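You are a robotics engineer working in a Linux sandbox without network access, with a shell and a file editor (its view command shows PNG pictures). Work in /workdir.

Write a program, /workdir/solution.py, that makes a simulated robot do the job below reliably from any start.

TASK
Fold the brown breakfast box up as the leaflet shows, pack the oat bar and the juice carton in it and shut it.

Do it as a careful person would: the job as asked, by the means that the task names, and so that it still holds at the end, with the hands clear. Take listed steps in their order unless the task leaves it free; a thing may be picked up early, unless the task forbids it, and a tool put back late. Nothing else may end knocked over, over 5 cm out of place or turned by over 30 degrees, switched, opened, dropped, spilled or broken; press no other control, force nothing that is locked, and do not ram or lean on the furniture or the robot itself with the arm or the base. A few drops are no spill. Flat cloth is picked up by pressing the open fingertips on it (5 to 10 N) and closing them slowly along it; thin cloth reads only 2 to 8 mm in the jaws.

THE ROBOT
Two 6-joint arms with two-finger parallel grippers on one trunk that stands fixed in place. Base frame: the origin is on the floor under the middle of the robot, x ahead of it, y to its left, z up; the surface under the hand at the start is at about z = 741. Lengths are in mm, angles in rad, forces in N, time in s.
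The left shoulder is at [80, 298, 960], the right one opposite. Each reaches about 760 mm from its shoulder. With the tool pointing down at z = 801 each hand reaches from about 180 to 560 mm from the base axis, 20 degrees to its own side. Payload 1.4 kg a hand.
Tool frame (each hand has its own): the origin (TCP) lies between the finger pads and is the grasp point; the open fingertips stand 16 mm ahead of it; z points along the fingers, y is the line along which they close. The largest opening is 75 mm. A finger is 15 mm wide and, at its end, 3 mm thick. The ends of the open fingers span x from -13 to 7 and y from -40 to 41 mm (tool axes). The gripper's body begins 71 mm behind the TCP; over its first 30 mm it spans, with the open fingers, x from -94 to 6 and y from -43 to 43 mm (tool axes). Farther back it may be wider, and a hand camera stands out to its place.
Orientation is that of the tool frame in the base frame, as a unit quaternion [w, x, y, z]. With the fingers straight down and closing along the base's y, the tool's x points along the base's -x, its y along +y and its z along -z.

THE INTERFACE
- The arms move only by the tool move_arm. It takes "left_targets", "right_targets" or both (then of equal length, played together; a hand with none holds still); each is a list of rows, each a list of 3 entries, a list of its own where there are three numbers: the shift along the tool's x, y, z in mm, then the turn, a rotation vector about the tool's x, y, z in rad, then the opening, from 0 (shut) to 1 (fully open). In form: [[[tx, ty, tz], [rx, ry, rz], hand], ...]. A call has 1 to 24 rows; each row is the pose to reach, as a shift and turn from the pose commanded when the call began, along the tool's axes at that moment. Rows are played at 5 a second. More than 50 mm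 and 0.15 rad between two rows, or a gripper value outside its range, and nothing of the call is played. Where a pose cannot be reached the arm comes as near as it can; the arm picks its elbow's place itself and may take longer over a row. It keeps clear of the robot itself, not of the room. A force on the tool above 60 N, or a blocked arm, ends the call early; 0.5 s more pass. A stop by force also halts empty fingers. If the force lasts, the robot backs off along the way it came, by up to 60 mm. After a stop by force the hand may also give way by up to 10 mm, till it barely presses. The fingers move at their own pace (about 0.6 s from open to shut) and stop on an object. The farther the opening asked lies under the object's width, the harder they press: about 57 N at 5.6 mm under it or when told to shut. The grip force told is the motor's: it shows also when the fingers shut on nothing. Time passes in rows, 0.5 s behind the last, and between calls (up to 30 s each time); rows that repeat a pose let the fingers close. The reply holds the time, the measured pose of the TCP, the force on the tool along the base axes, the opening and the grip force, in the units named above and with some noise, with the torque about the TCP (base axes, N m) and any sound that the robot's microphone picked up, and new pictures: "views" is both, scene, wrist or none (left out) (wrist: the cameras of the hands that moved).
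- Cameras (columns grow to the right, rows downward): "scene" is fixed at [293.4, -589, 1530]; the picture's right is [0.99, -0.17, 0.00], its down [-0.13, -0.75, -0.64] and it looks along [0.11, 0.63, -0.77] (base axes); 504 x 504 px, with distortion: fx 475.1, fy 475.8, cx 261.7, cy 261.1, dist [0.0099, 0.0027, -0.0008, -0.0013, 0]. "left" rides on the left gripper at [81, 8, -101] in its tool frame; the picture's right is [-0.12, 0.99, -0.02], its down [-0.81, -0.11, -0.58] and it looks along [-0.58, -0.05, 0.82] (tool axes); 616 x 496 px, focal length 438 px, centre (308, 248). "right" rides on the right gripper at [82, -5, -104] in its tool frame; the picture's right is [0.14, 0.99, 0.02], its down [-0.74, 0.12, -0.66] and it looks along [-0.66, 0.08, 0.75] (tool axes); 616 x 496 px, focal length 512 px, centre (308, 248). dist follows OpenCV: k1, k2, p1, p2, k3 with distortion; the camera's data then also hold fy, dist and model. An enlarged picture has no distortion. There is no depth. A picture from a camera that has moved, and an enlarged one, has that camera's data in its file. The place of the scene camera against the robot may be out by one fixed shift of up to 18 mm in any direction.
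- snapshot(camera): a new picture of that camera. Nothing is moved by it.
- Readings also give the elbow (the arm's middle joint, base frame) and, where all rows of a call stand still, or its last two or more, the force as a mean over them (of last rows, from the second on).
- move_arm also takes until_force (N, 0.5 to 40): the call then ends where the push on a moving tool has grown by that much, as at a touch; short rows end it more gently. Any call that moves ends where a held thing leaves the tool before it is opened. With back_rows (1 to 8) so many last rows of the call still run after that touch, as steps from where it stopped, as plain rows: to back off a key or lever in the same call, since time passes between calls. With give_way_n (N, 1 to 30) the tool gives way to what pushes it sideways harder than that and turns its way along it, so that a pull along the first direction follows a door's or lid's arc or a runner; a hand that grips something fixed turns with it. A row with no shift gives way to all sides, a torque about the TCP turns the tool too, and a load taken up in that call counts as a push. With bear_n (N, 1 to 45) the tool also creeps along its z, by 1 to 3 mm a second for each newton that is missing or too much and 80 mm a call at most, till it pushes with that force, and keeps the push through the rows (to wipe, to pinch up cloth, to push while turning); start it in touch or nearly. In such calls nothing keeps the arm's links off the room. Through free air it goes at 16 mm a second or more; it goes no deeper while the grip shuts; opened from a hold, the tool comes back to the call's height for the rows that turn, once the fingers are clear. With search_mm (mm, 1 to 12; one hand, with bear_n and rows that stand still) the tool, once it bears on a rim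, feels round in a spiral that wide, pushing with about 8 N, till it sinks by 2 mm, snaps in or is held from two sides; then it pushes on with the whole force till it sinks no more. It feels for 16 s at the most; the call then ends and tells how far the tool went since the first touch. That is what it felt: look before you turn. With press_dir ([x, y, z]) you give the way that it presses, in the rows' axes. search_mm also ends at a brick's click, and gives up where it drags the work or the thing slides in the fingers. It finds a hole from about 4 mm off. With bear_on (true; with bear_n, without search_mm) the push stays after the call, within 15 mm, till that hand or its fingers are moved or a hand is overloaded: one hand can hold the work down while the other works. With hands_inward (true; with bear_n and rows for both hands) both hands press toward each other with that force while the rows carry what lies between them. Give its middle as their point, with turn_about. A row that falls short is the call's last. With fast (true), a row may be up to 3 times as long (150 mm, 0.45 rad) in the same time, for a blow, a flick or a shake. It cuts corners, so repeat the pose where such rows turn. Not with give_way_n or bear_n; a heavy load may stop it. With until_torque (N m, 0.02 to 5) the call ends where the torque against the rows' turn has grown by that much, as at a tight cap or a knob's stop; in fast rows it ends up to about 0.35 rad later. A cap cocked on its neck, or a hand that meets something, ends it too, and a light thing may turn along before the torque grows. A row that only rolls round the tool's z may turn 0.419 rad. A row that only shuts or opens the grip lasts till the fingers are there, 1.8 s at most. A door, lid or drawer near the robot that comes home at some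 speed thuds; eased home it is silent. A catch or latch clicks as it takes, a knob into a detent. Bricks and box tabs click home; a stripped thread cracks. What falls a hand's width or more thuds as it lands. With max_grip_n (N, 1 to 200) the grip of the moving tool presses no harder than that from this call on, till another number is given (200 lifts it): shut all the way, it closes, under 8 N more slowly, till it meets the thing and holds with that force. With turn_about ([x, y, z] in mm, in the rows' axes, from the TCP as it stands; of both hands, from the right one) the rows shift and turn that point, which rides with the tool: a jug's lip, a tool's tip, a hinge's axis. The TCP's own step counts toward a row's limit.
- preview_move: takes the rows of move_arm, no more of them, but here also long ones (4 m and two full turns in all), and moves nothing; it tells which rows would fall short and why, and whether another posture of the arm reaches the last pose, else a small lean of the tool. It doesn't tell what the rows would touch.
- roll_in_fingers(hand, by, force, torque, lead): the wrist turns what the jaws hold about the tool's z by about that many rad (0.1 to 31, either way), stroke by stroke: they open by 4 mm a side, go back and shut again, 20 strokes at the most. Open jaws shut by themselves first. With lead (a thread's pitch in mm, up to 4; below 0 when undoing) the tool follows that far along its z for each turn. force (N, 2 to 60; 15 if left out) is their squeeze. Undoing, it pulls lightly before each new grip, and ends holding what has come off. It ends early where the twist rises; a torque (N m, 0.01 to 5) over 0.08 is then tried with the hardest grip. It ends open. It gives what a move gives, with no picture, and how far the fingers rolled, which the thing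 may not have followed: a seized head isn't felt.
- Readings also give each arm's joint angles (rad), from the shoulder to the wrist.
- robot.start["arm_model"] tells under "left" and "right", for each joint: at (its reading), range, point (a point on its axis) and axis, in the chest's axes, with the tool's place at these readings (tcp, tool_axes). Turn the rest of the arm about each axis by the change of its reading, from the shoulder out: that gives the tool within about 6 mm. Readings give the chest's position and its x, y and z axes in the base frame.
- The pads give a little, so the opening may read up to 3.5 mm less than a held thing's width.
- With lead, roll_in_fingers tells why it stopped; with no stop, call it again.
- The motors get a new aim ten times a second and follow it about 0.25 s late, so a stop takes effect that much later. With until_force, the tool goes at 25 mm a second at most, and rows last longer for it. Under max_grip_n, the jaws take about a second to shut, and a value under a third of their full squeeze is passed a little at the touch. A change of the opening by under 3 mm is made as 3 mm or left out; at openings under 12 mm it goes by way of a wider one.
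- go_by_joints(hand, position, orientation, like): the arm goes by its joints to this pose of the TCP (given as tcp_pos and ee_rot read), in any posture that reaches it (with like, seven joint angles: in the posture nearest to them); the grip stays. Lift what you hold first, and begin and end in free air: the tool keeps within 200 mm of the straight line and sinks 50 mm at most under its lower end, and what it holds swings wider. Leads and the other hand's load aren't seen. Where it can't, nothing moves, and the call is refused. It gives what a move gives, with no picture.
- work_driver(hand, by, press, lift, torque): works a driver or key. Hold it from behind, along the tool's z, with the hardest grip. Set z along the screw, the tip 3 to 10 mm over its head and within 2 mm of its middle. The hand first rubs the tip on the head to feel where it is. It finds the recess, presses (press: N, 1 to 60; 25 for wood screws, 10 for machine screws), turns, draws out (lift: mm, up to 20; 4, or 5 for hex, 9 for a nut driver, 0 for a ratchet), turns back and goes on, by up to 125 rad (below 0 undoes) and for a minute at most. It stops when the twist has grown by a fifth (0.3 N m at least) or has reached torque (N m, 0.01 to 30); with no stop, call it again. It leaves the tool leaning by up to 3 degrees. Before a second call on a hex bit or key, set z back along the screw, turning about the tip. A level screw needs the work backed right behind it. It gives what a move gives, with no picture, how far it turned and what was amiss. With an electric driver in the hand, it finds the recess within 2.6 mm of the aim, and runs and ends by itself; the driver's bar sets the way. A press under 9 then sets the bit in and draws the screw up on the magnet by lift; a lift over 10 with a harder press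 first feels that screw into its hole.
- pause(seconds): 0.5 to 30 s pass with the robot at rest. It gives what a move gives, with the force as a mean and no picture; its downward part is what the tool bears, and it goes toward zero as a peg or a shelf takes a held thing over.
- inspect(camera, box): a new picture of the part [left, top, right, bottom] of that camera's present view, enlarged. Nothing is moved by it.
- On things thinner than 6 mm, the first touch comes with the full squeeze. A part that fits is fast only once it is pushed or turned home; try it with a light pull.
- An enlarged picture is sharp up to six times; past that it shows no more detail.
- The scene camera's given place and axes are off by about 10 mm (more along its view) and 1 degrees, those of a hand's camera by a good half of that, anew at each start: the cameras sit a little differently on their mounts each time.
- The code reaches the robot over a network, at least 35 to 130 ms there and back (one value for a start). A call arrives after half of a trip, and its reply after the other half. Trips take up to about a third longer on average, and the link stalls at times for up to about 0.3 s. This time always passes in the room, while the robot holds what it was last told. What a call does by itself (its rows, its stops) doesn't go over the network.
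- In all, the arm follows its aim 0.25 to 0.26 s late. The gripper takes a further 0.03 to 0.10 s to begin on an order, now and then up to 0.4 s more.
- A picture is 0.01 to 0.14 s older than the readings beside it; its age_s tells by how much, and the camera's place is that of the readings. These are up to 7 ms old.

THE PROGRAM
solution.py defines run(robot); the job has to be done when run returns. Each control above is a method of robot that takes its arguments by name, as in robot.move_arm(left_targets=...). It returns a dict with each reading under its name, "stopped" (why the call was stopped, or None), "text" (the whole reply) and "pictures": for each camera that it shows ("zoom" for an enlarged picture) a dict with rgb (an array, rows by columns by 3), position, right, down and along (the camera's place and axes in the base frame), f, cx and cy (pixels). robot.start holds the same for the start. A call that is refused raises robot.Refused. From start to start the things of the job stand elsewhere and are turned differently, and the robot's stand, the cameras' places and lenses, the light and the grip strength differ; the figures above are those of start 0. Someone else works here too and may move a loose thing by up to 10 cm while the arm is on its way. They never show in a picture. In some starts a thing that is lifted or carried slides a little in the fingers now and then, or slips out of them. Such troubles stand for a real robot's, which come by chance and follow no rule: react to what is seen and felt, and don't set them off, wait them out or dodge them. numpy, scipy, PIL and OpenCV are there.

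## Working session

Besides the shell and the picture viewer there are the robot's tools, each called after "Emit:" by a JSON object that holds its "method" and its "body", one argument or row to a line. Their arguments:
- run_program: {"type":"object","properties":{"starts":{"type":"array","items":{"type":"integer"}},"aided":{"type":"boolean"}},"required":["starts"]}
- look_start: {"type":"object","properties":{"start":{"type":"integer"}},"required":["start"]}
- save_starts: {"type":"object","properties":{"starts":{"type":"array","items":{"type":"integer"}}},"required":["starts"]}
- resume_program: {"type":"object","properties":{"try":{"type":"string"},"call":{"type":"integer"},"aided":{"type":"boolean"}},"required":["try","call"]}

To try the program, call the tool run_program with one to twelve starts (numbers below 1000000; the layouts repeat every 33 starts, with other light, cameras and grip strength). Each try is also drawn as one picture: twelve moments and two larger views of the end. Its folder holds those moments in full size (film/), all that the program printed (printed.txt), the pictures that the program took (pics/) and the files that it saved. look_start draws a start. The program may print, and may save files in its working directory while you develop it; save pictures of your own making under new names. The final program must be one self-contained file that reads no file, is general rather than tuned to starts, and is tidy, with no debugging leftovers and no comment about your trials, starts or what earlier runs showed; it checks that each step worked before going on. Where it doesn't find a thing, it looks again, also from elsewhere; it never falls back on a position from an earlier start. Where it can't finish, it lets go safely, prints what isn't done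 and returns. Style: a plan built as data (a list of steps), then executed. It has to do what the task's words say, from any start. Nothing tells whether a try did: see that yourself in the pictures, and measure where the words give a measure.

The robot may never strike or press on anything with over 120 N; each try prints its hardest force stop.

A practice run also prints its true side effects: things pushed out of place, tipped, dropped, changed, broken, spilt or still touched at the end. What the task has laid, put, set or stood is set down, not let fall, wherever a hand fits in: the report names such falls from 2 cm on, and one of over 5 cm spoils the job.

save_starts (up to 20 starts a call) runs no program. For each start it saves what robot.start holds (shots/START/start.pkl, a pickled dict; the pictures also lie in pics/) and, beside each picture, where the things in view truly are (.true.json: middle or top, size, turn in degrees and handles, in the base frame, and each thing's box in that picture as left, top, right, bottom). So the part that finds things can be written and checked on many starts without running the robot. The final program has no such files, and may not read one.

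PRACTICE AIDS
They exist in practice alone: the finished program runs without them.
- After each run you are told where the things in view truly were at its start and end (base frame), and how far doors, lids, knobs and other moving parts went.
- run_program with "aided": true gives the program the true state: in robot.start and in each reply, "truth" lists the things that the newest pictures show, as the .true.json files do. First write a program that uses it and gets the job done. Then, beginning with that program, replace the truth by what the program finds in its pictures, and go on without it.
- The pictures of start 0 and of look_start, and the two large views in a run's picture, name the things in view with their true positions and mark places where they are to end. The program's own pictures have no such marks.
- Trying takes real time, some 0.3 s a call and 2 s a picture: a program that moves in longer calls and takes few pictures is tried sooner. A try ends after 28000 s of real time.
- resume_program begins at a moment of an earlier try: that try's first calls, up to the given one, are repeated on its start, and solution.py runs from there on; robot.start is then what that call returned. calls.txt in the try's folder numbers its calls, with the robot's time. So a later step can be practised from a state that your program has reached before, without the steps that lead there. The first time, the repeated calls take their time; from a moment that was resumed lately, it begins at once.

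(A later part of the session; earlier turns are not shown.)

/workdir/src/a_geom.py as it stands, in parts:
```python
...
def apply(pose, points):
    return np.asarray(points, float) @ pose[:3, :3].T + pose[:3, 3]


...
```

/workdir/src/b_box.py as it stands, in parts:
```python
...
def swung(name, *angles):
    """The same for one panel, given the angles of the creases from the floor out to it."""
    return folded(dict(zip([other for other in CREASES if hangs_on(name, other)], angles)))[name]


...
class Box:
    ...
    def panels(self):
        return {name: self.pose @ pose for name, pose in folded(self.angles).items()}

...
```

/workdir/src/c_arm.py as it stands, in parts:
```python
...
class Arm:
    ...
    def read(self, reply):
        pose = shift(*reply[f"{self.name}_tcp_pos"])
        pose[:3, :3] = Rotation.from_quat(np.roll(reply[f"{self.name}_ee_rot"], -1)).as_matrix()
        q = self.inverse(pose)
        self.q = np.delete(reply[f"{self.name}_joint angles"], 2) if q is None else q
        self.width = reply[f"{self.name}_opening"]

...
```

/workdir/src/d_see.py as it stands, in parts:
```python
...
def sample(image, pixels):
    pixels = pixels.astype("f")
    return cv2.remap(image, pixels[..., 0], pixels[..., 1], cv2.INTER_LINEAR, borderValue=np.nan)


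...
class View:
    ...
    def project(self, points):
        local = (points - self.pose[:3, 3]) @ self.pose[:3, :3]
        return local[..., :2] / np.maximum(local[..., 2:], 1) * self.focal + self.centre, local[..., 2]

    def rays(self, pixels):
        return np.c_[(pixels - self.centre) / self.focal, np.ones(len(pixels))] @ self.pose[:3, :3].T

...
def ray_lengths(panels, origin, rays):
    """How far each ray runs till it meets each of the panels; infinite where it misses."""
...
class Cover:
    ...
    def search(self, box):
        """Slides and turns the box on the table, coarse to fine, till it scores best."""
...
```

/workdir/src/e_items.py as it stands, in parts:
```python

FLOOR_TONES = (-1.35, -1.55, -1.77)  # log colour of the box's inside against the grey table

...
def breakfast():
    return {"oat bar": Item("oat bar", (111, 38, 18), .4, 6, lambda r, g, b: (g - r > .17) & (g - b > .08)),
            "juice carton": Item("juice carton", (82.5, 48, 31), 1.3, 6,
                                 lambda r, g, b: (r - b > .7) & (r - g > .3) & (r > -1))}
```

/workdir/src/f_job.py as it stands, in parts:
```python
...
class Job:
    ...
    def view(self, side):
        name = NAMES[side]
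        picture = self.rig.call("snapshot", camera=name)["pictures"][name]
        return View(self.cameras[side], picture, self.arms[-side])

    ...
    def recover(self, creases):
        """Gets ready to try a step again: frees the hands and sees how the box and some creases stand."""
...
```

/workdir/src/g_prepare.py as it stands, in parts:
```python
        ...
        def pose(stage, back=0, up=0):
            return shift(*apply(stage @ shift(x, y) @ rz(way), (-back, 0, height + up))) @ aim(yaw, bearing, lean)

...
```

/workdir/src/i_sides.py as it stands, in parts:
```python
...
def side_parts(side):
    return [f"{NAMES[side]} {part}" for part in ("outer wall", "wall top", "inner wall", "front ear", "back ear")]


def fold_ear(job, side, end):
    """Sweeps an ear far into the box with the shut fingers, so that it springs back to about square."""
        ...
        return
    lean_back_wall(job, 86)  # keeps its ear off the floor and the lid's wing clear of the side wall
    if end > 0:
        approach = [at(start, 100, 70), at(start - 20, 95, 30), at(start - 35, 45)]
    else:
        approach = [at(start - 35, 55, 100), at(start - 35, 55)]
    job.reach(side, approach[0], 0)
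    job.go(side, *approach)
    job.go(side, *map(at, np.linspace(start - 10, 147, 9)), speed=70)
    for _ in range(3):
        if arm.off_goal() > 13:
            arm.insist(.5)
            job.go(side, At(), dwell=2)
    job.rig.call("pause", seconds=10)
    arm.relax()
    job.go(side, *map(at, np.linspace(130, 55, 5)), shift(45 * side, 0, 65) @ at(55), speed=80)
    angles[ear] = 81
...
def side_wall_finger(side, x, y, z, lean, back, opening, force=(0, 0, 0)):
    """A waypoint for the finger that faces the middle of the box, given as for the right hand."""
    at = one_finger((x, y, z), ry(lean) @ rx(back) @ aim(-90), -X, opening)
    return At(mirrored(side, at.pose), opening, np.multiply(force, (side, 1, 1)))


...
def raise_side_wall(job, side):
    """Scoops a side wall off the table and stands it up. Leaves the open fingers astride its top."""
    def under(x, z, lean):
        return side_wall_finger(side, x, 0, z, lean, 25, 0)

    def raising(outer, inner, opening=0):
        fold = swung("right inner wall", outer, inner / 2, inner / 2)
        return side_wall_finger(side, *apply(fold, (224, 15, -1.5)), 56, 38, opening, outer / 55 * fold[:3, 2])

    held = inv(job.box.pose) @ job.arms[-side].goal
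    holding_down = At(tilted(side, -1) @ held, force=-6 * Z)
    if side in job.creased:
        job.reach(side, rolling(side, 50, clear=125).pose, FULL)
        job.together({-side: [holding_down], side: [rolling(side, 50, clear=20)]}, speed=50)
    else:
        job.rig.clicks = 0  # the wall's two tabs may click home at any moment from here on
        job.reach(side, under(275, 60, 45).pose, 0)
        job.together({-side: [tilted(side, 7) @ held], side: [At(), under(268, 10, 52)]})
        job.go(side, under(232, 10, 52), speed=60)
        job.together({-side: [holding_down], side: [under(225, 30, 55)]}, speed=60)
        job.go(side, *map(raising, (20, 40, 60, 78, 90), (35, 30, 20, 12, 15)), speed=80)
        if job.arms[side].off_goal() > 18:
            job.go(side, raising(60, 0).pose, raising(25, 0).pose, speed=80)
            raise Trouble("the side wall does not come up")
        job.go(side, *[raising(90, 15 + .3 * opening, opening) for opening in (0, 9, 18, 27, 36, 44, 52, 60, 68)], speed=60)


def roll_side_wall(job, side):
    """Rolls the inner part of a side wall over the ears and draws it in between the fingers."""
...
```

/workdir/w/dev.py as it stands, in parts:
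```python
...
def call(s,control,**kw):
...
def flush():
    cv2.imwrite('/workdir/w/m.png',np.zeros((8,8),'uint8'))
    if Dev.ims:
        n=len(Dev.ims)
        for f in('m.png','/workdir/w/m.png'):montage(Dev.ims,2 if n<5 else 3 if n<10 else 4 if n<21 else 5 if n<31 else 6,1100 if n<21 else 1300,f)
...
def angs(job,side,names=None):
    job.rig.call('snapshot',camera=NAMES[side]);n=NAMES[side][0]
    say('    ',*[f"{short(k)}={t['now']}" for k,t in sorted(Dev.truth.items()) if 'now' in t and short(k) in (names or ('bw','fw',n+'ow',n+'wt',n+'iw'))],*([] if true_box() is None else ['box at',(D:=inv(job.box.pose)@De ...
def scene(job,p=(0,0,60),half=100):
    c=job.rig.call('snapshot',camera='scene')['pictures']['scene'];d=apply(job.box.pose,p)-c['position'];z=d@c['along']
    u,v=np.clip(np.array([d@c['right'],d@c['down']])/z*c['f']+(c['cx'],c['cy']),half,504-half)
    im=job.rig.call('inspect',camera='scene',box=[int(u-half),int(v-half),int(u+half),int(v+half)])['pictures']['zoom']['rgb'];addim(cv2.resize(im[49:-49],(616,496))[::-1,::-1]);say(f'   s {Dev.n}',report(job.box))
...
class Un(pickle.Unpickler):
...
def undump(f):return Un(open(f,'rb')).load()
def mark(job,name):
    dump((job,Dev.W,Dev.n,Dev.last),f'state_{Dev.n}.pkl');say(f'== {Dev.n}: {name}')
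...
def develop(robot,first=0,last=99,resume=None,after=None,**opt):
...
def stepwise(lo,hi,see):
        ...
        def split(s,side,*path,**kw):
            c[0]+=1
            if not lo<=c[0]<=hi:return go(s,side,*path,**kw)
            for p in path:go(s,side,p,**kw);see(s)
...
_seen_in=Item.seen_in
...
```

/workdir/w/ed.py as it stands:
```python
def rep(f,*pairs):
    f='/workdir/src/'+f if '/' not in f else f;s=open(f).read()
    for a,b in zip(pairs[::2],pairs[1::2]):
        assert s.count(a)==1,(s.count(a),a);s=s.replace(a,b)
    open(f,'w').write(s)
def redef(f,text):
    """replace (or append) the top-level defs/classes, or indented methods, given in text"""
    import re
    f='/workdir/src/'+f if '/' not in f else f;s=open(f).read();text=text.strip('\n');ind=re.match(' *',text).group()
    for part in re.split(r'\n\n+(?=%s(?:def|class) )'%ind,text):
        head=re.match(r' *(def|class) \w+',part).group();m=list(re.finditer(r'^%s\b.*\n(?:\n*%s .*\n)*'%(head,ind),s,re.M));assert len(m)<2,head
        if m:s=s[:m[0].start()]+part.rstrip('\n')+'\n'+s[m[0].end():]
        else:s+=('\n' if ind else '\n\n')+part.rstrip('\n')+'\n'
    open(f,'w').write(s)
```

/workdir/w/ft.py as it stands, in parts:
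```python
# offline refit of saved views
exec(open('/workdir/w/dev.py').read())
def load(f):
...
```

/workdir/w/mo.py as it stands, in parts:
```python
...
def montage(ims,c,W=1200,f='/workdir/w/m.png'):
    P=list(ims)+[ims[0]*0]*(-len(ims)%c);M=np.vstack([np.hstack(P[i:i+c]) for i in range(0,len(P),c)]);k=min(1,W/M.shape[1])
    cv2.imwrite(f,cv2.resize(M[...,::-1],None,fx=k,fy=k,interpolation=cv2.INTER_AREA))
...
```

```bash
cd /workdir && cat w/hd.py w/mo.py w/ft.py; cat > w/t14.py <<'EOF'
exec(open('/workdir/w/dev.py').read())
import sys
ims=[]
for st in (16,5,18,15):
    T=open(f'/workdir/runs/110_start{st}/log.txt').read()
    n=int(re.search(r'   in (\d+) o',T)[1])
    _,V,was,box,truth,W,args=undump(f'/workdir/runs/110_start{st}/fit{n}.pkl')
    for v in V:
        v.raw=v.raw.astype('f')+1
        c=v.project(apply(box.pose,(0,0,30)))[0].astype(int)
        im=(v.raw.clip(0,255)/255)**.6*255
        im=cv2.getRectSubPix(im.astype('uint8'),(400,320),tuple(map(float,c)));im=cv2.resize(im,(616,496));cv2.putText(im,f's{st}',(5,35),0,1.2,(255,0,0),3);ims.append(im)
montage(ims,3,1200,'/workdir/w/m.png')
EOF
python w/t14.py
```

```text
exec(open('/workdir/w/mo.py').read());import pickle,glob,time,sys
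for f_ in sorted(glob.glob('/workdir/src/[a-z]_*.py')):exec(compile(open(f_).read(),f_,'exec'))
np.set_printoptions(suppress=True,precision=1,linewidth=220)
import numpy as np,cv2
def montage(ims,c,W=1200,f='/workdir/w/m.png'):
    P=list(ims)+[ims[0]*0]*(-len(ims)%c);M=np.vstack([np.hstack(P[i:i+c]) for i in range(0,len(P),c)]);k=min(1,W/M.shape[1])
    cv2.imwrite(f,cv2.resize(M[...,::-1],None,fx=k,fy=k,interpolation=cv2.INTER_AREA))
def overlay(view,box,col=(0,255,0),im=None):
    if im is None:
        im=(view.raw/view.camera.white*170).clip(0,255).astype('uint8');e=cv2.morphologyEx(view.hidden.astype('uint8'),cv2.MORPH_GRADIENT,np.ones((2,2)));im[e>0]=(0,120,255)
    if box is not None:
        P=box.panels();pts,_,pan,rim=Fit.landmarks(P,view.pose[:3,3]);uv,d=view.project(pts);ok=(d>30)&(abs(uv).max(1)<1000)
        ok[ok]=ray_lengths(P,view.pose[:3,3],view.rays(uv[ok])).min(1)>d[ok]-6
        for p in uv[ok]:cv2.circle(im,np.round(p*16).astype(int),22,col,-1,cv2.LINE_AA,4)
    return im
# offline refit of saved views
exec(open('/workdir/w/dev.py').read())
def load(f):
    n,V,prior,got,Dev.truth,Dev.W,*a=undump(f);Dev.n=n
    for v in V:v.raw=v.raw.astype('f')+(v.raw.dtype=='uint8')
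    return V,prior,got,(a[0] if a else None)
def err(box,names):
    B=true_box();o=''
    if B is not None:D=inv(Dev.W@B)@box.pose;o=f"{D[:3,3]} {heading(D):.1f}"
    return o+''.join(f" {short(n)}={box.angles[n]:.0f}({Dev.truth.get(n,{}).get('now',np.nan):.0f})" for n in names)
class J:
    def __init__(s,box):s.box=box
    def adopt(s,fit):return fit
```

View /workdir/w/m.png

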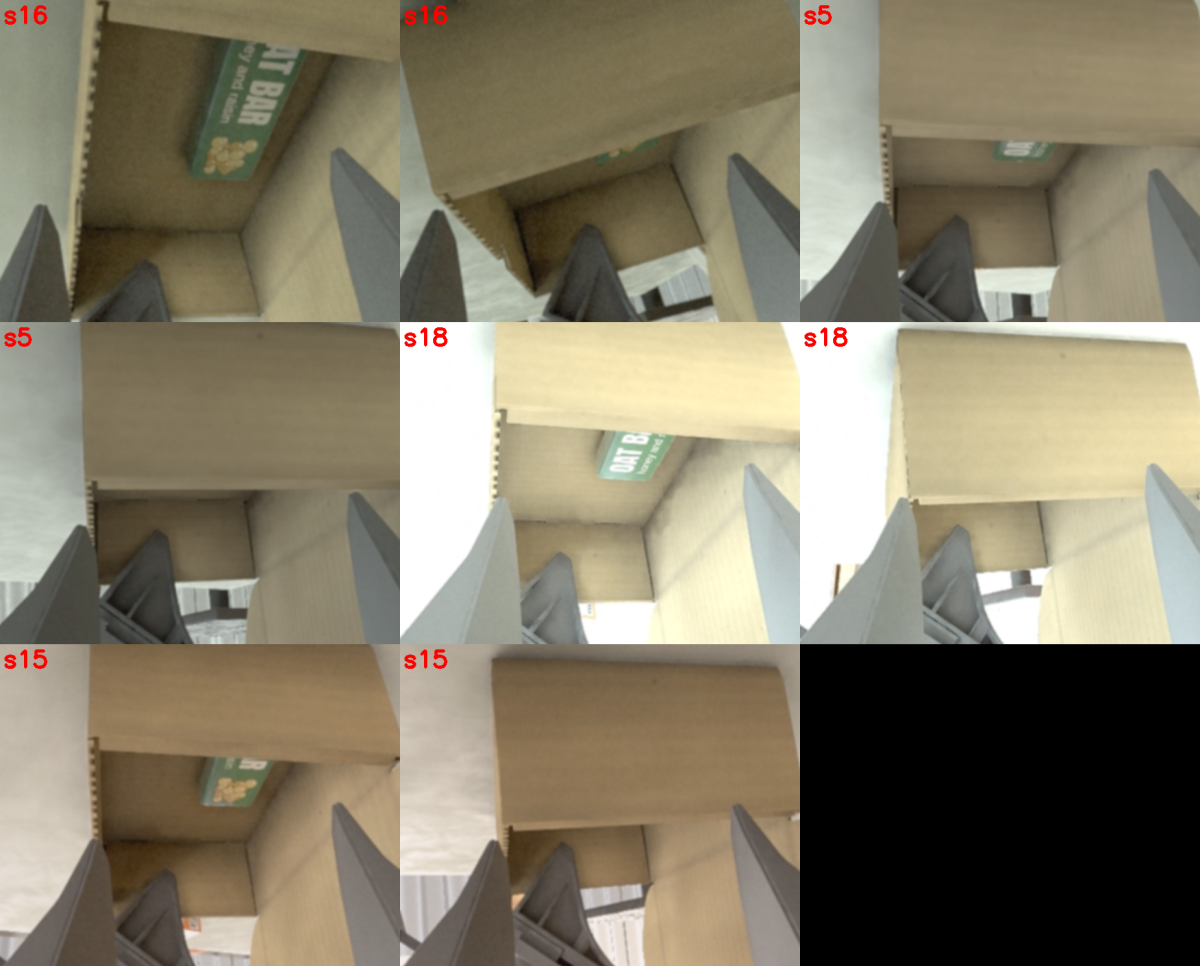

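```bash
cd /workdir && cat > w/t14.py <<'EOF'
exec(open('/workdir/w/dev.py').read())
np.set_printoptions(precision=2)
def tones(box,view,h):
    grid = np.dstack([*np.mgrid[-98:99:2, -62:63:2], np.full((99, 63), THICK + h)])
    pixels, depth = view.project(apply(box.pose, grid))
    walls = ray_lengths(box.panels(), view.pose[:3, 3], view.rays(pixels.reshape(-1, 2))).min(1)
    shown = (walls.reshape(depth.shape) > depth) & (sample(view.hidden.astype("f"), pixels) == 0)
    T=np.dstack([np.log(sample(c,pixels)) for c in cv2.split(view.raw)])
    return shown,T-np.median(T[shown],0),np.median(T[shown],0)-np.log(view.camera.white)
op=lambda m:cv2.morphologyEx(m.astype('uint8'),cv2.MORPH_OPEN,np.ones((3,3)))>0
for st in (5,11,12,13,14,15,16,17,18,19,34):
    T=open(f'/workdir/runs/110_start{st}/log.txt').read()
    N=sorted(set(map(int,re.findall(r'   in (\d+) o',T))))
    _,V,was,box,truth,W,args=undump(f'/workdir/runs/110_start{st}/fit{N[0]}.pkl')
    v=V[0];v.raw=v.raw.astype('f')+1
    s,t,fl=tones(box,v,18);gr=t[...,1]-t[...,0]-.2;gb=t[...,1]-t[...,2]+.22
    m=op(s&(gr>.05)&(gb>0))
    o=f"{st} floor{fl} bar g-r{np.percentile(gr[m],(25,50,90))} g-b{np.percentile(gb[m],(10,50,90))} n"+str([int(op(s&(gr>a)&(gb>b)).sum()) for a,b in((.17,.08),(.12,.05),(.08,.03))])
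    s,t,fl=tones(box,v,31);t=t+FLOOR_TONES
    o+=' falsej'+str([int(op(s&(t[...,0]-t[...,2]>a)&(t[...,0]-t[...,1]>b)&(t[...,0]>c)).sum()) for a,b,c in((.7,.3,-1),(.63,.28,-1.1))])
    _,V,was,box,truth,W,args=undump(f'/workdir/runs/110_start{st}/fit{N[-1]}.pkl')
    v=V[0];v.raw=v.raw.astype('f')+1
    s,t,fl=tones(box,v,31);t=t+FLOOR_TONES;m=op(s&(t[...,0]-t[...,2]>.6)&(t[...,0]-t[...,1]>.27)&(t[...,0]>-1.2))
    if m.any():o+=f" | J r-b{np.percentile((t[...,0]-t[...,2])[m],(25,50))} r-g{np.percentile((t[...,0]-t[...,1])[m],(25,50))} r{np.percentile(t[...,0][m],(25,50))} {m.sum()}"
    print(o)
EOF
python w/t14.py
```

```text
5 floor[-1.33 -1.53 -1.82] bar g-r[0.12 0.18 0.26] g-b[0.04 0.2  0.3 ] n[9, 68, 89] falsej[0, 0] | J r-b[0.91 1.85] r-g[0.55 0.66] r[-0.47 -0.2 ] 222
11 floor[-1.29 -1.56 -1.96] bar g-r[0.1  0.23 0.26] g-b[0.05 0.08 0.11] n[0, 15, 24] falsej[0, 0] | J r-b[0.93 1.15] r-g[0.53 0.6 ] r[-0.6 -0.5] 147
12 floor[-1.27 -1.47 -1.91] bar g-r[0.27 0.42 0.47] g-b[0.16 0.29 0.37] n[220, 240, 261] falsej[0, 0] | J r-b[1.27 2.18] r-g[0.7  0.82] r[-0.53 -0.33] 149
13 floor[-1.2  -1.4  -1.82] bar g-r[0.24 0.29 0.37] g-b[0.1  0.25 0.31] n[240, 291, 304] falsej[0, 0] | J r-b[0.97 1.41] r-g[0.52 0.58] r[-0.79 -0.68] 168
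14 floor[-1.09 -1.29 -1.73] bar g-r[0.23 0.29 0.41] g-b[0.11 0.21 0.31] n[350, 405, 442] falsej[0, 0] | J r-b[1.1  1.98] r-g[0.64 0.72] r[-0.6  -0.47] 181
15 floor[-1.29 -1.54 -2.06] bar g-r[0.26 0.34 0.39] g-b[0.07 0.15 0.21] n[84, 105, 110] falsej[0, 0] | J r-b[0.67 0.7 ] r-g[0.3  0.33] r[-0.87 -0.81] 9
16 floor[-1.06 -1.25 -1.73] bar g-r[0.21 0.26 0.33] g-b[0.05 0.1  0.16] n[18, 110, 175] falsej[0, 0] | J r-b[1.17 1.53] r-g[0.67 0.71] r[-0.86 -0.76] 134
17 floor[-1.12 -1.33 -1.75] bar g-r[0.24 0.32 0.42] g-b[0.1  0.2  0.29] n[357, 407, 507] falsej[0, 0] | J r-b[1.   1.13] r-g[0.53 0.56] r[-0.84 -0.77] 182
18 floor[-0.07 -0.21 -0.55] bar g-r[0.13 0.18 0.25] g-b[0.07 0.25 0.29] n[0, 30, 63] falsej[0, 0] | J r-b[0.98 1.82] r-g[0.69 0.79] r[-0.29 -0.16] 245
19 floor[-1.47 -1.61 -1.91] bar g-r[0.17 0.32 0.41] g-b[0.12 0.33 0.43] n[266, 326, 501] falsej[0, 0] | J r-b[1.12 1.59] r-g[0.51 0.61] r[-0.49 -0.3 ] 192
34 floor[-1.04 -1.19 -1.54] bar g-r[0.2  0.25 0.34] g-b[0.1  0.22 0.26] n[197, 244, 286] falsej[0, 0] | J r-b[0.94 1.32] r-g[0.5  0.58] r[-0.77 -0.62] 144
```

```bash
cd /workdir && sed -i 's/FLOOR_TONES = (-1.35, -1.55, -1.77)/FLOOR_TONES = (-1.35, -1.48, -1.8)/' src/e_items.py && cat > w/t14.py <<'EOF'
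exec(open('/workdir/w/dev.py').read())
B=breakfast()
for st in (5,11,12,13,14,15,16,17,18,19,34):
    T=open(f'/workdir/runs/110_start{st}/log.txt').read()
    a=int(re.search(r'== (\d+): 16 ',T)[1]);b=int(re.search(r'== (\d+): 19 ',T)[1]);o=f'{st}:'
    for f in sorted(glob.glob(f'/workdir/runs/110_start{st}/fit*.pkl')):
        n=int(f[-7:-4])
        if a<=n<=b:
            _,V,was,box,truth,W,args=undump(f)
            for v in V:v.raw=v.raw.astype('f')+1
            o+=f' {n}'+str([max(len(_seen_in(i,box,v)) for v in V) for i in B.values()])
    print(o)
EOF
python w/t14.py
cat > solution.py <<'EOF'
exec(open('/workdir/w/dev.py').read())
def run(robot):develop(robot,first=13,last=16,resume=('110_start6',283),before=lambda job:job.creased.add(1))
EOF
```

```text
5: 337[0, 0] 347[0, 0] 370[85, 0] 381[70, 0] 397[359, 0] 421[359, 198]
11: 338[0, 0] 348[0, 0] 371[18, 0] 382[52, 0] 398[635, 0] 421[587, 127]
12: 307[0, 0] 323[0, 0] 346[259, 0] 357[272, 0] 373[512, 0] 396[649, 127]
13: 322[0, 0] 332[0, 0] 356[319, 0] 368[313, 0] 385[438, 0] 408[236, 95]
14: 303[0, 0] 313[0, 0] 336[460, 0] 347[512, 0] 363[465, 0] 386[396, 141]
15: 308[0, 0] 318[0, 0] 341[125, 0] 352[178, 0] 369[462, 0] 392[208, 0]
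16: 297[0, 0] 306[0, 0] 329[237, 0] 337[210, 0] 347[246, 0] 352[202, 0] 363[364, 0] 381[642, 0] 404[499, 104]
17: 329[0, 0] 339[0, 0] 363[500, 0] 375[601, 0] 391[664, 0] 414[658, 138]
18: 308[0, 0] 318[0, 0] 337[45, 0] 348[185, 0] 364[253, 0] 387[340, 225]
19: 307[0, 0] 317[0, 0] 340[404, 0] 351[466, 0] 369[337, 0] 392[305, 115]
34: 372[0, 0] 382[0, 0] 405[255, 0] 416[331, 0] 434[393, 0] 457[195, 78]
```

Emit:
{"method": "resume_program", "body": {
  "try": "110_start6",
  "call": 283,
  "aided": true
}}

```text
start 6: the program ran to its end; ended at 795 s after 38 calls; force stops 0; side effects: togo right side is still touched; togo right inner is still touched; picture: runs/114_start6/film.png
truly, at the start (base frame, mm): brown breakfast box middle [405.0, 51.0, 734.0], turned -86.0 degrees; oat bar middle [398.0, 422.0, 742.0], turned -111.0 degrees; brown breakfast box inside top [409.0, 51.0, 735.0], turned -86.0 degrees; juice carton middle [639.0, -189.0, 748.0], turned -176.0 degrees; brown breakfast box left front ear middle [297.0, 179.0, 734.0], turned to -0.0 degrees (shut 90.0, open 0.0); brown breakfast box left outer wall middle [396.0, 194.0, 734.0], turned to 0.0 degrees (shut 90.0, open 0.0); brown breakfast box left wall top middle [393.0, 231.0, 734.0], turned to 0.0 degrees (shut 90.0, open 0.0); brown breakfast box left inner wall middle [391.0, 269.0, 734.0], turned to 0.0 degrees (shut 90.0, open 0.0); brown breakfast box front wall middle [304.0, 45.0, 734.0], turned to 0.0 degrees (shut 90.0, open 0.0); brown breakfast box left back ear middle [496.0, 192.0, 734.0], turned to 0.0 degrees (shut 90.0, open 0.0); brown breakfast box back wall middle [506.0, 57.0, 734.0], turned to -0.0 degrees (shut 90.0, open 0.0); brown breakfast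 box right inner wall middle [418.0, -167.0, 734.0], turned to 0.0 degrees (shut 90.0, open 0.0); brown breakfast box right front ear middle [314.0, -90.0, 734.0], turned to -0.0 degrees (shut 90.0, open 0.0); brown breakfast box right outer wall middle [414.0, -92.0, 734.0], turned to 0.0 degrees (shut 90.0, open 0.0); brown breakfast box right wall top middle [416.0, -130.0, 734.0], turned to 0.0 degrees (shut 90.0, open 0.0); brown breakfast box left lid wing middle [598.0, 186.0, 734.0], turned to 0.0 degrees (shut 90.0, open 0.0)
truly, at the end (base frame, mm): brown breakfast box middle [437.0, -5.0, 734.0], turned -90.0 degrees; oat bar middle [594.0, 333.0, 742.0], turned -176.0 degrees; brown breakfast box inside top [441.0, -5.0, 735.0], turned -90.0 degrees; juice carton middle [592.0, -342.0, 748.0], turned -94.0 degrees; brown breakfast box right inner wall middle [436.0, -107.0, 769.0], turned to 93.2 degrees (shut 90.0, open 0.0); brown breakfast box right outer wall middle [436.0, -113.0, 769.0], turned to 90.3 degrees (shut 90.0, open 0.0); brown breakfast box right front ear middle [399.0, -110.0, 768.0], turned to 90.0 degrees (shut 90.0, open 0.0); brown breakfast box right wall top middle [436.0, -109.0, 803.0], turned to 87.2 degrees (shut 90.0, open 0.0); brown breakfast box right back ear middle [474.0, -110.0, 769.0], turned to 90.0 degrees (shut 90.0, open 0.0); brown breakfast box left lid wing middle [511.0, 117.0, 869.0], turned to 0.0 degrees (shut 90.0, open 0.0); brown breakfast box front wall middle [370.0, -4.0, 768.0], turned to 88.3 degrees (shut 90.0, open 0.0); brown breakfast box right lid wing middle [509.0, -129.0, 869.0], turned to 0.0 degrees (shut 90.0, open 0.0); brown breakfast box left wall top middle [438.0, 100.0, 803.0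], turned to 85.8 degrees (shut 90.0, open 0.0); brown breakfast box back wall middle [505.0, -6.0, 769.0], turned to 87.5 degrees (shut 90.0, open 0.0); brown breakfast box left outer wall middle [438.0, 104.0, 769.0], turned to 89.6 degrees (shut 90.0, open 0.0); brown breakfast box left inner wall middle [438.0, 96.0, 769.0], turned to 93.6 degrees (shut 90.0, open 0.0)
truly, parts that move: brown breakfast box left front ear turns from 90 (shut) to 0 (open) degrees: -0 at the start, -76.3 to 145.8 on the way, 89.6 at the end; brown breakfast box left outer wall turns from 90 (shut) to 0 (open) degrees: 0 at the start, -0.2 to 90.4 on the way, 89.6 at the end; brown breakfast box left wall top turns from 90 (shut) to 0 (open) degrees: 0 at the start, -0.1 to 98.4 on the way, 85.8 at the end; brown breakfast box left inner wall turns from 90 (shut) to 0 (open) degrees: 0 at the start, 0 to 109.9 on the way, 93.6 at the end; brown breakfast box front wall turns from 90 (shut) to 0 (open) degrees: 0 at the start, -0.7 to 161.9 on the way, 88.3 at the end; brown breakfast box left back ear turns from 90 (shut) to 0 (open) degrees: 0 at the start, -1.3 to 138 on the way, 89.6 at the end; brown breakfast box back wall turns from 90 (shut) to 0 (open) degrees: -0 at the start, -0 to 95.1 on the way, 87.5 at the end; brown breakfast box right inner wall turns from 90 (shut) to 0 (open) degrees: 0 at the start, 0 to 110.3 on the way, 93.2 at the end
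done 226s
```

```bash
cd /workdir && w/lg | head -32
```

```text
114_start6
== 283: 13 fold the left back ear in
286 l [-140 96 20] e[3.9 -8.4 -5.1] f[-0.9 1.6 1.2] w0.0
287 l [-73 42 23] e[1.5 -8.6 -5.6] f[1. 2.4 -2.3] w0.0
289 l [-177 36 88] e[0.4 2.3 0.6] f[-0.6 -1.2 0.1] w0.0
 # 293 0.90/727 moved [0. -0.1 0.7] -0.0 ERR [-0.6 -0.4 0.7] 0.3 lbe=84(81)
== 293: 14 fold the left front ear in
296 l [-113 -122 20] e[-4.5 -8.4 -3.8] f[0.6 0.9 0.4] w0.0
297 l [-73 -41 22] e[-0.9 6. -0.6] f[-0.7 -1.3 0.9] w0.0
299 l [-177 -36 87] e[0.2 2.6 1.4] f[-1. -1.4 0.5] w0.0
 # 303 0.89/698 moved [0.1 0.1 0.6] -0.0 ERR [-0.5 -0.6 1.3] 0.4 lfe=88(87)
== 303: 15 roll the left side wall over its ears
305 r [110 -6 34] e[1.7 0.3 0.9] f[-0.7 0.9 -1.6] w8.6 | l [-268 0 10] e[3.1 -10.5 -4.8] f[-0.5 1.1 1.3] w0.0
306 l [-232 0 10] e[1. -1.8 -2.3] f[-0.8 -0.2 1.1] w0.0
307 r [106 -6 34] e[1. -0.1 -0.2] f[0.2 -1.4 -3.8] w8.6 | l [-225 0 30] e[-1.1 -1. -5.3] f[-0.5 -0.9 1.4] w0.0
308 l [-100 15 117] e[2. -3.8 -2.2] f[0.6 -0.2 -0. ] w0.0
309 l [-105 15 83] e[4.3 0.5 7.6] f[1.1 0.6 -2.4] w67.8
310 l [-85 15 52] e[5.3 -5.8 -3.6] f[-1.1 -1. -0.6] w61.0
311 l [-92 15 32] e[2.4 -3.8 -0.5] f[1.5 2.2 -4.9] w34.3
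312 l [-103 15 17] e[6.8 -1. 5. ] f[-1.3 0.4 -1.7] w17.8
313 l [-104 15 17] e[4.5 -3.1 0.7] f[-0.7 0.9 -2.5] w11.3
314 l [-104 24 21] e[2.5 -0.7 0.4] f[-0.2 0.7 -9.2] w20.2
315 l [-104 24 21] e[6.4 -0.7 0.4] f[-0.9 0.2 -14.3] w9.7
 !! 316 ['heard: click, click']
316 l [-104 24 21] e[7.6 -1.1 -0.6] f[-1. 0.5 -14.5] w14.0
317 l [-104 24 110] e[4.5 1.3 2.9] f[-0.3 1. -2.2] w24.3
 # 321 0.88/672 moved [2.7 -1.3 -0.1] 0.2 ERR [-0.9 -0.5 1.3] 0.2 lbe=90 low=90(90) liw=90
== 321: end
done 226s
```

```bash
cd /workdir && cat > solution.py <<'EOF'
exec(open('/workdir/w/dev.py').read())
SW=[118]
exec(compile(open('/workdir/src/i_sides.py').read().replace('start - 10, 147','start - 10, SW.pop() if SW else 147'),'/workdir/src/i_sides.py','exec'))
def lie(job,side):
    if not hasattr(job,'lied'):job.lied=1;job.box.angles['left back ear']=85
    roll_side_wall(job,side)
PLAN[13]=PLAN[13]._replace(action=fold_ear);PLAN[15]=PLAN[15]._replace(action=lie)
def run(robot):develop(robot,first=13,last=16,resume=('110_start6',283),before=lambda job:job.creased.add(1))
EOF
```

```text
(no output)
```

Emit:
{"method": "resume_program", "body": {
  "try": "110_start6",
  "call": 283,
  "aided": true
}}

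```text
start 6: the program ran to its end; ended at 999 s after 117 calls; force stops 0; side effects: togo right side is still touched; togo right inner is still touched; picture: runs/115_start6/film.png
truly, at the start (base frame, mm): brown breakfast box middle [405.0, 51.0, 734.0], turned -86.0 degrees; oat bar middle [398.0, 422.0, 742.0], turned -111.0 degrees; brown breakfast box inside top [409.0, 51.0, 735.0], turned -86.0 degrees; juice carton middle [639.0, -189.0, 748.0], turned -176.0 degrees; brown breakfast box left front ear middle [297.0, 179.0, 734.0], turned to -0.0 degrees (shut 90.0, open 0.0); brown breakfast box left outer wall middle [396.0, 194.0, 734.0], turned to 0.0 degrees (shut 90.0, open 0.0); brown breakfast box left wall top middle [393.0, 231.0, 734.0], turned to 0.0 degrees (shut 90.0, open 0.0); brown breakfast box left inner wall middle [391.0, 269.0, 734.0], turned to 0.0 degrees (shut 90.0, open 0.0); brown breakfast box front wall middle [304.0, 45.0, 734.0], turned to 0.0 degrees (shut 90.0, open 0.0); brown breakfast box left back ear middle [496.0, 192.0, 734.0], turned to 0.0 degrees (shut 90.0, open 0.0); brown breakfast box back wall middle [506.0, 57.0, 734.0], turned to -0.0 degrees (shut 90.0, open 0.0); brown breakfast box right inner wall middle [418.0, -167.0, 734.0], turned to 0.0 degrees (shut 90.0, open 0.0); brown breakfast box right front ear middle [314.0, -90.0, 734.0], turned to -0.0 degrees (shut 90.0, open 0.0); brown breakfast box right outer wall middle [414.0, -92.0, 734.0], turned to 0.0 degrees (shut 90.0, open 0.0); brown breakfast box right wall top middle [416.0, -130.0, 734.0], turned to 0.0 degrees (shut 90.0, open 0.0); brown breakfast box left lid wing middle [598.0, 186.0, 734.0], turned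 to 0.0 degrees (shut 90.0, open 0.0)
truly, at the end (base frame, mm): brown breakfast box middle [445.0, 4.0, 734.0], turned -93.0 degrees; oat bar middle [594.0, 333.0, 742.0], turned -176.0 degrees; brown breakfast box inside top [449.0, 4.0, 735.0], turned -93.0 degrees; juice carton middle [592.0, -342.0, 748.0], turned -94.0 degrees; brown breakfast box right inner wall middle [439.0, -97.0, 769.0], turned to 92.8 degrees (shut 90.0, open 0.0); brown breakfast box right outer wall middle [439.0, -104.0, 769.0], turned to 90.3 degrees (shut 90.0, open 0.0); brown breakfast box right front ear middle [403.0, -99.0, 767.0], turned to 89.9 degrees (shut 90.0, open 0.0); brown breakfast box right wall top middle [439.0, -100.0, 803.0], turned to 87.6 degrees (shut 90.0, open 0.0); brown breakfast box right back ear middle [478.0, -103.0, 769.0], turned to 90.0 degrees (shut 90.0, open 0.0); brown breakfast box front wall middle [378.0, 8.0, 768.0], turned to 89.7 degrees (shut 90.0, open 0.0); brown breakfast box left lid wing middle [527.0, 123.0, 869.0], turned to 0.0 degrees (shut 90.0, open 0.0); brown breakfast box right lid wing middle [514.0, -123.0, 869.0], turned to 0.0 degrees (shut 90.0, open 0.0); brown breakfast box back wall middle [514.0, 0.0, 769.0], turned to 86.1 degrees (shut 90.0, open 0.0); brown breakfast box left inner wall middle [454.0, 164.0, 781.0], turned to 19.0 degrees (shut 90.0, open 0.0); brown breakfast box left front ear middle [414.0, 112.0, 767.0], turned to 88.2 degrees (shut 90.0, open 0.0); brown breakfast box lid middle [521.0, 0.0, 868.0], turned to -0.0 degrees (shut 90.0, open 0.0)
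truly, parts that move: brown breakfast box left front ear turns from 90 (shut) to 0 (open) degrees: -0 at the start, -43.2 to 148.1 on the way, 88.2 at the end; brown breakfast box left outer wall turns from 90 (shut) to 0 (open) degrees: 0 at the start, 0 to 19.2 on the way, 8.4 at the end; brown breakfast box left wall top turns from 90 (shut) to 0 (open) degrees: 0 at the start, 0 to 152.4 on the way, 128.6 at the end; brown breakfast box left inner wall turns from 90 (shut) to 0 (open) degrees: 0 at the start, -1.6 to 40.6 on the way, 19 at the end; brown breakfast box front wall turns from 90 (shut) to 0 (open) degrees: 0 at the start, 0 to 89.7 on the way, 89.7 at the end; brown breakfast box left back ear turns from 90 (shut) to 0 (open) degrees: 0 at the start, 0 to 137.6 on the way, 81.5 at the end; brown breakfast box back wall turns from 90 (shut) to 0 (open) degrees: -0 at the start, -0 to 87.1 on the way, 86.1 at the end; brown breakfast box right inner wall turns from 90 (shut) to 0 (open) degrees: 0 at the start, 0 to 94 on the way, 92.8 at the end
Could not roll the left side wall over its ears (attempt 1): the side wall has slipped off the finger.
Could not roll the left side wall over its ears (attempt 2): the tabs did not click.
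Could not roll the left side wall over its ears (attempt 3): the tabs did not click.
TROUBLE 400 could not roll the left side wall over its ears ['carry_out:45']
```

```bash
cd /workdir && w/lg | head -60
```

```text
115_start6
== 283: 13 fold the left back ear in
286 l [-140 96 20] e[4.1 -7.9 -4.8] f[-1.3 1.1 1.5] w0.0
287 l [-89 29 23] e[1.1 -6.9 -4.8] f[-0.1 0.9 -0. ] w0.0
289 l [-177 36 88] e[0.1 2.8 1. ] f[-0.4 -1. -0.1] w0.0
 # 293 0.88/720 moved [0.1 -0.3 0.6] 0.1 ERR [-0.7 -0.4 0.6] 0.1 lbe=72(69)
== 293: 14 fold the left front ear in
296 l [-113 -122 20] e[-4.2 -7.7 -3.6] f[1. 1.3 -0.7] w0.0
297 l [-73 -41 22] e[-0.1 5.6 -0.1] f[-1.1 -1.3 1.1] w0.0
299 l [-177 -36 87] e[-0.5 3.6 2.1] f[0. -0.8 -0.5] w0.0
 # 303 0.89/705 moved [0.2 0.4 0.7] -0.2 ERR [-0.8 -0.3 1.2] 0.2 lfe=90(88)
== 303: 15 roll the left side wall over its ears
305 r [110 -6 34] e[2.3 0.4 1.1] f[-1. 1.3 -2.3] w8.6 | l [-268 0 10] e[2.6 -10.3 -5.6] f[-0.4 1.3 1.4] w0.0
306 l [-232 0 10] e[1.7 -3. -2.8] f[-0.8 -0.2 0.9] w0.0
307 r [105 -6 34] e[1.7 -0.1 -0.1] f[0.1 -1.8 -3. ] w8.6 | l [-225 0 30] e[-1.4 -1.3 -5.3] f[-0.3 -0.6 1.5] w0.0
308 l [-100 15 117] e[6.1 -6. -0.1] f[-0.2 0.3 -0.3] w0.0
309 l [-105 15 83] e[4.3 -6. -1.3] f[0.2 0.6 -0.4] w68.0
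310 l [-85 15 52] e[-0.7 -17.6 -14.5] f[-1.2 -0.9 1.3] w61.0
RETRY 310 the side wall has slipped off the finger ['roll_side_wall:102']
311 r [107 -6 34] e[0.3 0. 0.9] f[-0.3 0.9 -2.6] w8.9
312 l [-87 -4 36] e[0.1 -0.9 -0. ] f[0. 0.2 -0.1] w75.1
313 l [389 102 823] e[3.3 -3.8 1.6] f[-1.5 1.4 2.1] w75.1
 # 318 0.88/752 moved [2.8 0.9 -0.6] -0.5 ERR [-0.4 -1.1 0.6] 0.0 lwt=21 liw=8(-1)
321 l [-143 43 23] e[2.5 2.5 0.6] f[-1.8 -1.6 0.7] w0.0
322 l [-73 42 23] e[1.6 -8. -4.3] f[1. 2.3 -2.5] w0.0
324 l [-177 36 88] e[-0.3 4. 1. ] f[0.1 -0.6 -0.5] w0.0
 # 328 0.85/673 moved [-0.5 1. 0.7] -0.1 ERR [-0.7 -0.4 1.3] 0.1 lbe=84(82)
330 r [109 -6 33] e[2.5 0.9 1.4] f[-0.9 1. -1.9] w8.6 | l [-268 0 10] e[1.3 -9. -5.2] f[0.4 1.7 0.6] w0.0
331 l [-232 0 10] e[1.8 -3.7 -1.5] f[-0.6 0.3 0.7] w0.0
332 r [105 -6 33] e[-2. 1.2 0.5] f[0.7 -2.1 -2.5] w8.9 | l [-225 0 30] e[-0.6 -0.1 -1.1] f[-0.1 -0.3 0.6] w0.0
333 l [-100 15 117] e[7.3 -4.9 -3. ] f[-2.9 -2. 1.4] w0.0
334 l [-105 15 83] e[8.2 -5.9 3.1] f[-1.1 0.1 -0.9] w68.0
335 l [-85 15 52] e[3.2 -8.8 -6.6] f[-0.5 -0.1 -1.8] w60.8
336 l [-92 15 32] e[3.7 -10.3 -9.2] f[-0.6 -0.7 1. ] w36.5
337 l [-104 15 17] e[-0.8 -8.5 -6.9] f[-0.2 1.2 -2.2] w13.5
338 l [-105 24 21] e[0.7 -5.4 -6.5] f[-0.7 -0.3 -7.5] w20.2
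339 l [-105 24 21] e[-0.8 -4.6 -6.3] f[-0.4 -0.4 -13.6] w7.3
340 l [-105 24 21] e[-0.6 -4.2 -6.1] f[-0.6 -0.8 -12.9] w14.0
341 l [-105 24 21] e[-1.3 -4.4 -6.1] f[-0.4 -0.4 -13.5] w6.8
342 l [-105 24 21] e[-1.1 -4.7 -6.1] f[-0.4 -0.2 -13.7] w13.8
343 l [-105 24 21] e[-2.7 -5.1 -7. ] f[-0.4 -1. -14.8] w7.6
344 l [-105 24 21] e[-1.3 -4.2 -6.5] f[-0.6 -1.4 -13.9] w14.3
345 l [-105 24 21] e[-4.1 -5.4 -7.2] f[-0.3 -1.3 -14.1] w5.4
346 l [-105 24 21] e[-2.5 -5.7 -7.1] f[-0.5 -1. -14.3] w14.3
347 l [-105 24 21] e[-4.5 -6.1 -8. ] f[-0.5 -1.4 -18.1] w6.5
348 l [-105 24 21] e[-3.8 -6.6 -8.1] f[-0.7 -2. -17. ] w13.5
349 l [-105 24 21] e[-5.6 -6.8 -8.2] f[-0.5 -1.8 -17.4] w4.6
350 l [-105 24 21] e[-4.1 -7.5 -8.4] f[-0.7 -1.7 -17.2] w13.5
351 l [-105 24 21] e[-4.5 -7.8 -9.5] f[-1. -2.2 -21. ] w9.2
352 l [-105 24 21] e[-3.7 -7.9 -9.3] f[-1.2 -2.7 -20.1] w13.8
353 l [-105 24 21] e[-6.1 -9. -10.4] f[-0.9 -2.6 -20.3] w7.8
354 l [-105 24 21] e[-4.7 -8.9 -10.7] f[-1.1 -2.5 -20.2] w13.5
355 l [-105 24 21] e[-8. -9.3 -10.6] f[-0.8 -2.7 -19.8] w5.4
356 l [-105 24 21] e[-5.3 -9.8 -11. ] f[-1.1 -2.6 -19.9] w14.0
357 l [-105 24 110] e[1.2 4. 4.3] f[0.5 0.9 -2.3] w24.6
 # 361 0.67/523 moved [-1. -0.3 -0.1] 0.2 ERR [0.6 -0.1 1.2] 0.2 lfe=90(78) lbe=90 low=91 lwt=90 liw=90(1)
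RETRY 361 the tabs did not click ['roll_side_wall:119', 'seat_tabs:136']
362 r [103 -6 33] e[-0.8 1.3 1.8] f[-0.1 0.6 -2.1] w8.9
363 l [-129 -23 176] e[0.4 0.2 0.2] f[0. 0.2 -0.4] w75.1
364 l [397 142 972] e[3.4 -2.7 1. ] f[-0.1 0.2 -0.7] w75.1
```

```bash
cd /workdir && cat > solution.py <<'EOF'
exec(open('/workdir/w/dev.py').read())
TRIES=1
def b(job):
    job.recover(side_parts(-1));angs(job,-1,('low','lwt','liw','lbe','lfe'))
    fold_ear(job,-1,1);mark(job,'ear')
    def see(job):job.rig.call('snapshot',camera='right');job.rig.call('snapshot',camera='scene');angs(job,-1,('low','lwt','liw','lbe','lfe'));scene(job,(-150,0,40),70)
    stepwise(0,2,see)(job)
    raise_side_wall(job,-1)
def run(robot):develop(robot,first=15,last=15,resume=('115_start6',310),before=b)
EOF
```

```text
(no output)
```

Emit:
{"method": "resume_program", "body": {
  "try": "115_start6",
  "call": 310,
  "aided": true
}}

```text
start 6: the program ran to its end; ended at 841 s after 59 calls; force stops 0; side effects: togo left back ear is still touched; togo right side is still touched; togo right inner is still touched; picture: runs/116_start6/film.png
truly, at the start (base frame, mm): brown breakfast box middle [405.0, 51.0, 734.0], turned -86.0 degrees; oat bar middle [398.0, 422.0, 742.0], turned -111.0 degrees; brown breakfast box inside top [409.0, 51.0, 735.0], turned -86.0 degrees; juice carton middle [639.0, -189.0, 748.0], turned -176.0 degrees; brown breakfast box left front ear middle [297.0, 179.0, 734.0], turned to -0.0 degrees (shut 90.0, open 0.0); brown breakfast box left outer wall middle [396.0, 194.0, 734.0], turned to 0.0 degrees (shut 90.0, open 0.0); brown breakfast box left wall top middle [393.0, 231.0, 734.0], turned to 0.0 degrees (shut 90.0, open 0.0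); brown breakfast box left inner wall middle [391.0, 269.0, 734.0], turned to 0.0 degrees (shut 90.0, open 0.0); brown breakfast box front wall middle [304.0, 45.0, 734.0], turned to 0.0 degrees (shut 90.0, open 0.0); brown breakfast box left back ear middle [496.0, 192.0, 734.0], turned to 0.0 degrees (shut 90.0, open 0.0); brown breakfast box back wall middle [506.0, 57.0, 734.0], turned to -0.0 degrees (shut 90.0, open 0.0); brown breakfast box right inner wall middle [418.0, -167.0, 734.0], turned to 0.0 degrees (shut 90.0, open 0.0); brown breakfast box right front ear middle [314.0, -90.0, 734.0], turned to -0.0 degrees (shut 90.0, open 0.0); brown breakfast box right outer wall middle [414.0, -92.0, 734.0], turned to 0.0 degrees (shut 90.0, open 0.0); brown breakfast box right wall top middle [416.0, -130.0, 734.0], turned to 0.0 degrees (shut 90.0, open 0.0); brown breakfast box left lid wing middle [598.0, 186.0, 734.0], turned to 0.0 degrees (shut 90.0, open 0.0)
truly, at the end (base frame, mm): brown breakfast box middle [441.0, -2.0, 734.0], turned -91.0 degrees; oat bar middle [594.0, 333.0, 742.0], turned -176.0 degrees; juice carton middle [592.0, -342.0, 748.0], turned -94.0 degrees; brown breakfast box right inner wall middle [439.0, -104.0, 769.0], turned to 92.8 degrees (shut 90.0, open 0.0); brown breakfast box right outer wall middle [438.0, -110.0, 769.0], turned to 90.3 degrees (shut 90.0, open 0.0); brown breakfast box right front ear middle [401.0, -106.0, 768.0], turned to 90.0 degrees (shut 90.0, open 0.0); brown breakfast box right wall top middle [439.0, -106.0, 803.0], turned to 87.6 degrees (shut 90.0, open 0.0); brown breakfast box left front ear middle [405.0, 105.0, 768.0], turned to 88.1 degrees (shut 90.0, open 0.0); brown breakfast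 box left back ear middle [482.0, 106.0, 769.0], turned to 82.1 degrees (shut 90.0, open 0.0); brown breakfast box left lid wing middle [518.0, 119.0, 869.0], turned to 0.0 degrees (shut 90.0, open 0.0); brown breakfast box left outer wall middle [444.0, 141.0, 738.0], turned to 6.0 degrees (shut 90.0, open 0.0); brown breakfast box left wall top middle [444.0, 178.0, 743.0], turned to 33.7 degrees (shut 90.0, open 0.0); brown breakfast box front wall middle [373.0, -1.0, 768.0], turned to 88.4 degrees (shut 90.0, open 0.0); brown breakfast box left inner wall middle [445.0, 207.0, 767.0], turned to -0.5 degrees (shut 90.0, open 0.0); brown breakfast box right lid wing middle [513.0, -127.0, 869.0], turned to 0.0 degrees (shut 90.0, open 0.0); brown breakfast box lid middle [515.0, -4.0, 868.0], turned to -0.0 degrees (shut 90.0, open 0.0)
truly, parts that move: brown breakfast box left front ear turns from 90 (shut) to 0 (open) degrees: -0 at the start, -43.2 to 148.1 on the way, 88.1 at the end; brown breakfast box left outer wall turns from 90 (shut) to 0 (open) degrees: 0 at the start, 0 to 27.4 on the way, 6 at the end; brown breakfast box left wall top turns from 90 (shut) to 0 (open) degrees: 0 at the start, 0 to 69.9 on the way, 33.7 at the end; brown breakfast box left inner wall turns from 90 (shut) to 0 (open) degrees: 0 at the start, -1.6 to 10.3 on the way, -0.5 at the end; brown breakfast box front wall turns from 90 (shut) to 0 (open) degrees: 0 at the start, 0 to 88.4 on the way, 88.4 at the end; brown breakfast box left back ear turns from 90 (shut) to 0 (open) degrees: 0 at the start, 0 to 137.4 on the way, 82.1 at the end; brown breakfast box back wall turns from 90 (shut) to 0 (open) degrees: -0 at the start, -0 to 87.1 on the way, 86.5 at the end; brown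 breakfast box right inner wall turns from 90 (shut) to 0 (open) degrees: 0 at the start, 0 to 94 on the way, 92.8 at the end
done 153s
```

```bash
cd /workdir && w/lg | grep -v '^ s ' | head -40
```

```text
116_start6
311 r [107 -6 34] e[0.3 0.1 0.8] f[-0.2 0.8 -2.5] w8.9
312 l [-86 -4 36] e[0.9 0.6 0.9] f[0. 0.1 -0.1] w75.1
313 l [389 102 824] e[2.6 -3.4 1.7] f[-1.1 1. 1.6] w75.1
 # 318 0.89/765 moved [2.9 1. -0.7] -0.5 ERR [-0.3 -1. 0.5] 0.0 lwt=14 liw=14(-1)
 lfe=88.2 liw=-1.2 box at [0.3 1. -0.5] -0.0
322 l [-143 43 23] e[2.8 3.7 1.5] f[-2. -1.7 0.6] w0.0
323 l [-73 42 23] e[1. -8.2 -4.4] f[1.7 2.9 -3.4] w0.0
325 l [-177 36 88] e[0.3 2.3 0.1] f[-0.5 -1.2 -0.1] w0.0
 # 329 0.84/669 moved [-0.5 1.1 0.7] -0.2 ERR [-0.6 -0.2 1.2] 0.1 lbe=84(81)
== 329: ear
331 r [109 -6 33] e[3.2 0.2 1.3] f[-1.1 1.6 -2.9] w8.6 | l [-268 0 10] e[1.3 -9.6 -5. ] f[0.8 2.1 0.1] w0.0
332 l [-232 0 10] e[1.8 -4.6 -1.6] f[-0.3 0.7 0.6] w0.0
 lbe=81.4 lfe=88.1 liw=-1.6 low=0.2 lwt=22.5 box at [5.7 0.5 7.8] -0.5
338 r [105 -6 33] e[-3.2 0.8 0.3] f[0.6 -0.7 -4.8] w8.9 | l [-225 0 30] e[-0.5 -0. -0. ] f[-0. -0.2 0.3] w0.0
339 l [-204 15 60] e[0.4 -4. -5.6] f[0. 0.1 1.4] w0.0
 lbe=81.4 lfe=88.1 liw=4.0 low=12.8 lwt=45.1 box at [-2.1 0.4 -1.2] 0.2
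345 l [-182 15 88] e[-1.3 2. -0.7] f[0.5 -0.9 0.4] w0.0
 lbe=81.4 lfe=88.1 liw=6.8 low=23.5 lwt=56.8 box at [-2.1 0.4 -1.2] 0.2
351 l [-155 15 106] e[0.4 1.1 1.7] f[0.8 -0.4 -0.2] w0.0
 lbe=81.4 lfe=88.1 liw=10.3 low=27.3 lwt=69.9 box at [-2.1 0.4 -1.2] 0.2
357 l [-126 15 116] e[7.1 -4.5 2.2] f[-1.1 -0.3 0.3] w0.0
 lbe=81.4 lfe=88.1 liw=-0.5 low=6.0 lwt=33.7 box at [-2.1 0.4 -1.2] 0.2
363 l [-100 15 117] e[6.4 -6. -0. ] f[-0.7 -0.1 -0.2] w0.0
 lbe=81.4 lfe=88.1 low=6.0 lwt=33.7 box at [-2.1 0.4 -1.2] 0.2
369 l [-105 15 83] e[7.8 -6.3 3.6] f[-0.1 0.9 -2. ] w68.0
== 369: end
done 153s
```

```bash
cd /workdir && cp src/i_sides.py /tmp/i_sides_v1.py && cat > /tmp/e2.py <<'EOF'
exec(open('/workdir/w/ed.py').read())
rep('i_sides.py','''    def raising(outer, inner, opening=0):
        fold = swung("right inner wall", outer, inner / 2, inner / 2)
        return side_wall_finger(side, *apply(fold, (224, 15, -1.5)), 56, 38, opening, outer / 55 * fold[:3, 2])
''','''    def raising(outer, opening=0):
        fold = swung("right inner wall", outer, .26 * opening, .26 * opening)
        point = apply(fold, (170 + .8 * opening, 15, -1.5))
        return side_wall_finger(side, *point, 56, 38, opening, outer / 45 * fold[:3, 2])
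''','''*map(raising, (20, 40, 60, 78, 90), (35, 30, 20, 12, 15)), speed=80)''','''*map(raising, (28, 44, 60, 76, 90)), speed=60)''',
'''raising(60, 0).pose, raising(25, 0).pose, speed=80''','''raising(60).pose, raising(30).pose, speed=80''',
'''[raising(90, 15 + .3 * opening, opening) for''','''[raising(90, opening) for''')
EOF
python /tmp/e2.py; cat > solution.py <<'EOF'
exec(open('/workdir/w/dev.py').read())
TRIES=1
def b(job):
    def see(job):job.rig.call('snapshot',camera='right');job.rig.call('snapshot',camera='scene');angs(job,-1,('low','lwt','liw','lbe','lfe'))
    stepwise(0,3,see)(job)
def run(robot):develop(robot,first=15,last=16,resume=('116_start6',329),before=b)
EOF
```

```text
(no output)
```

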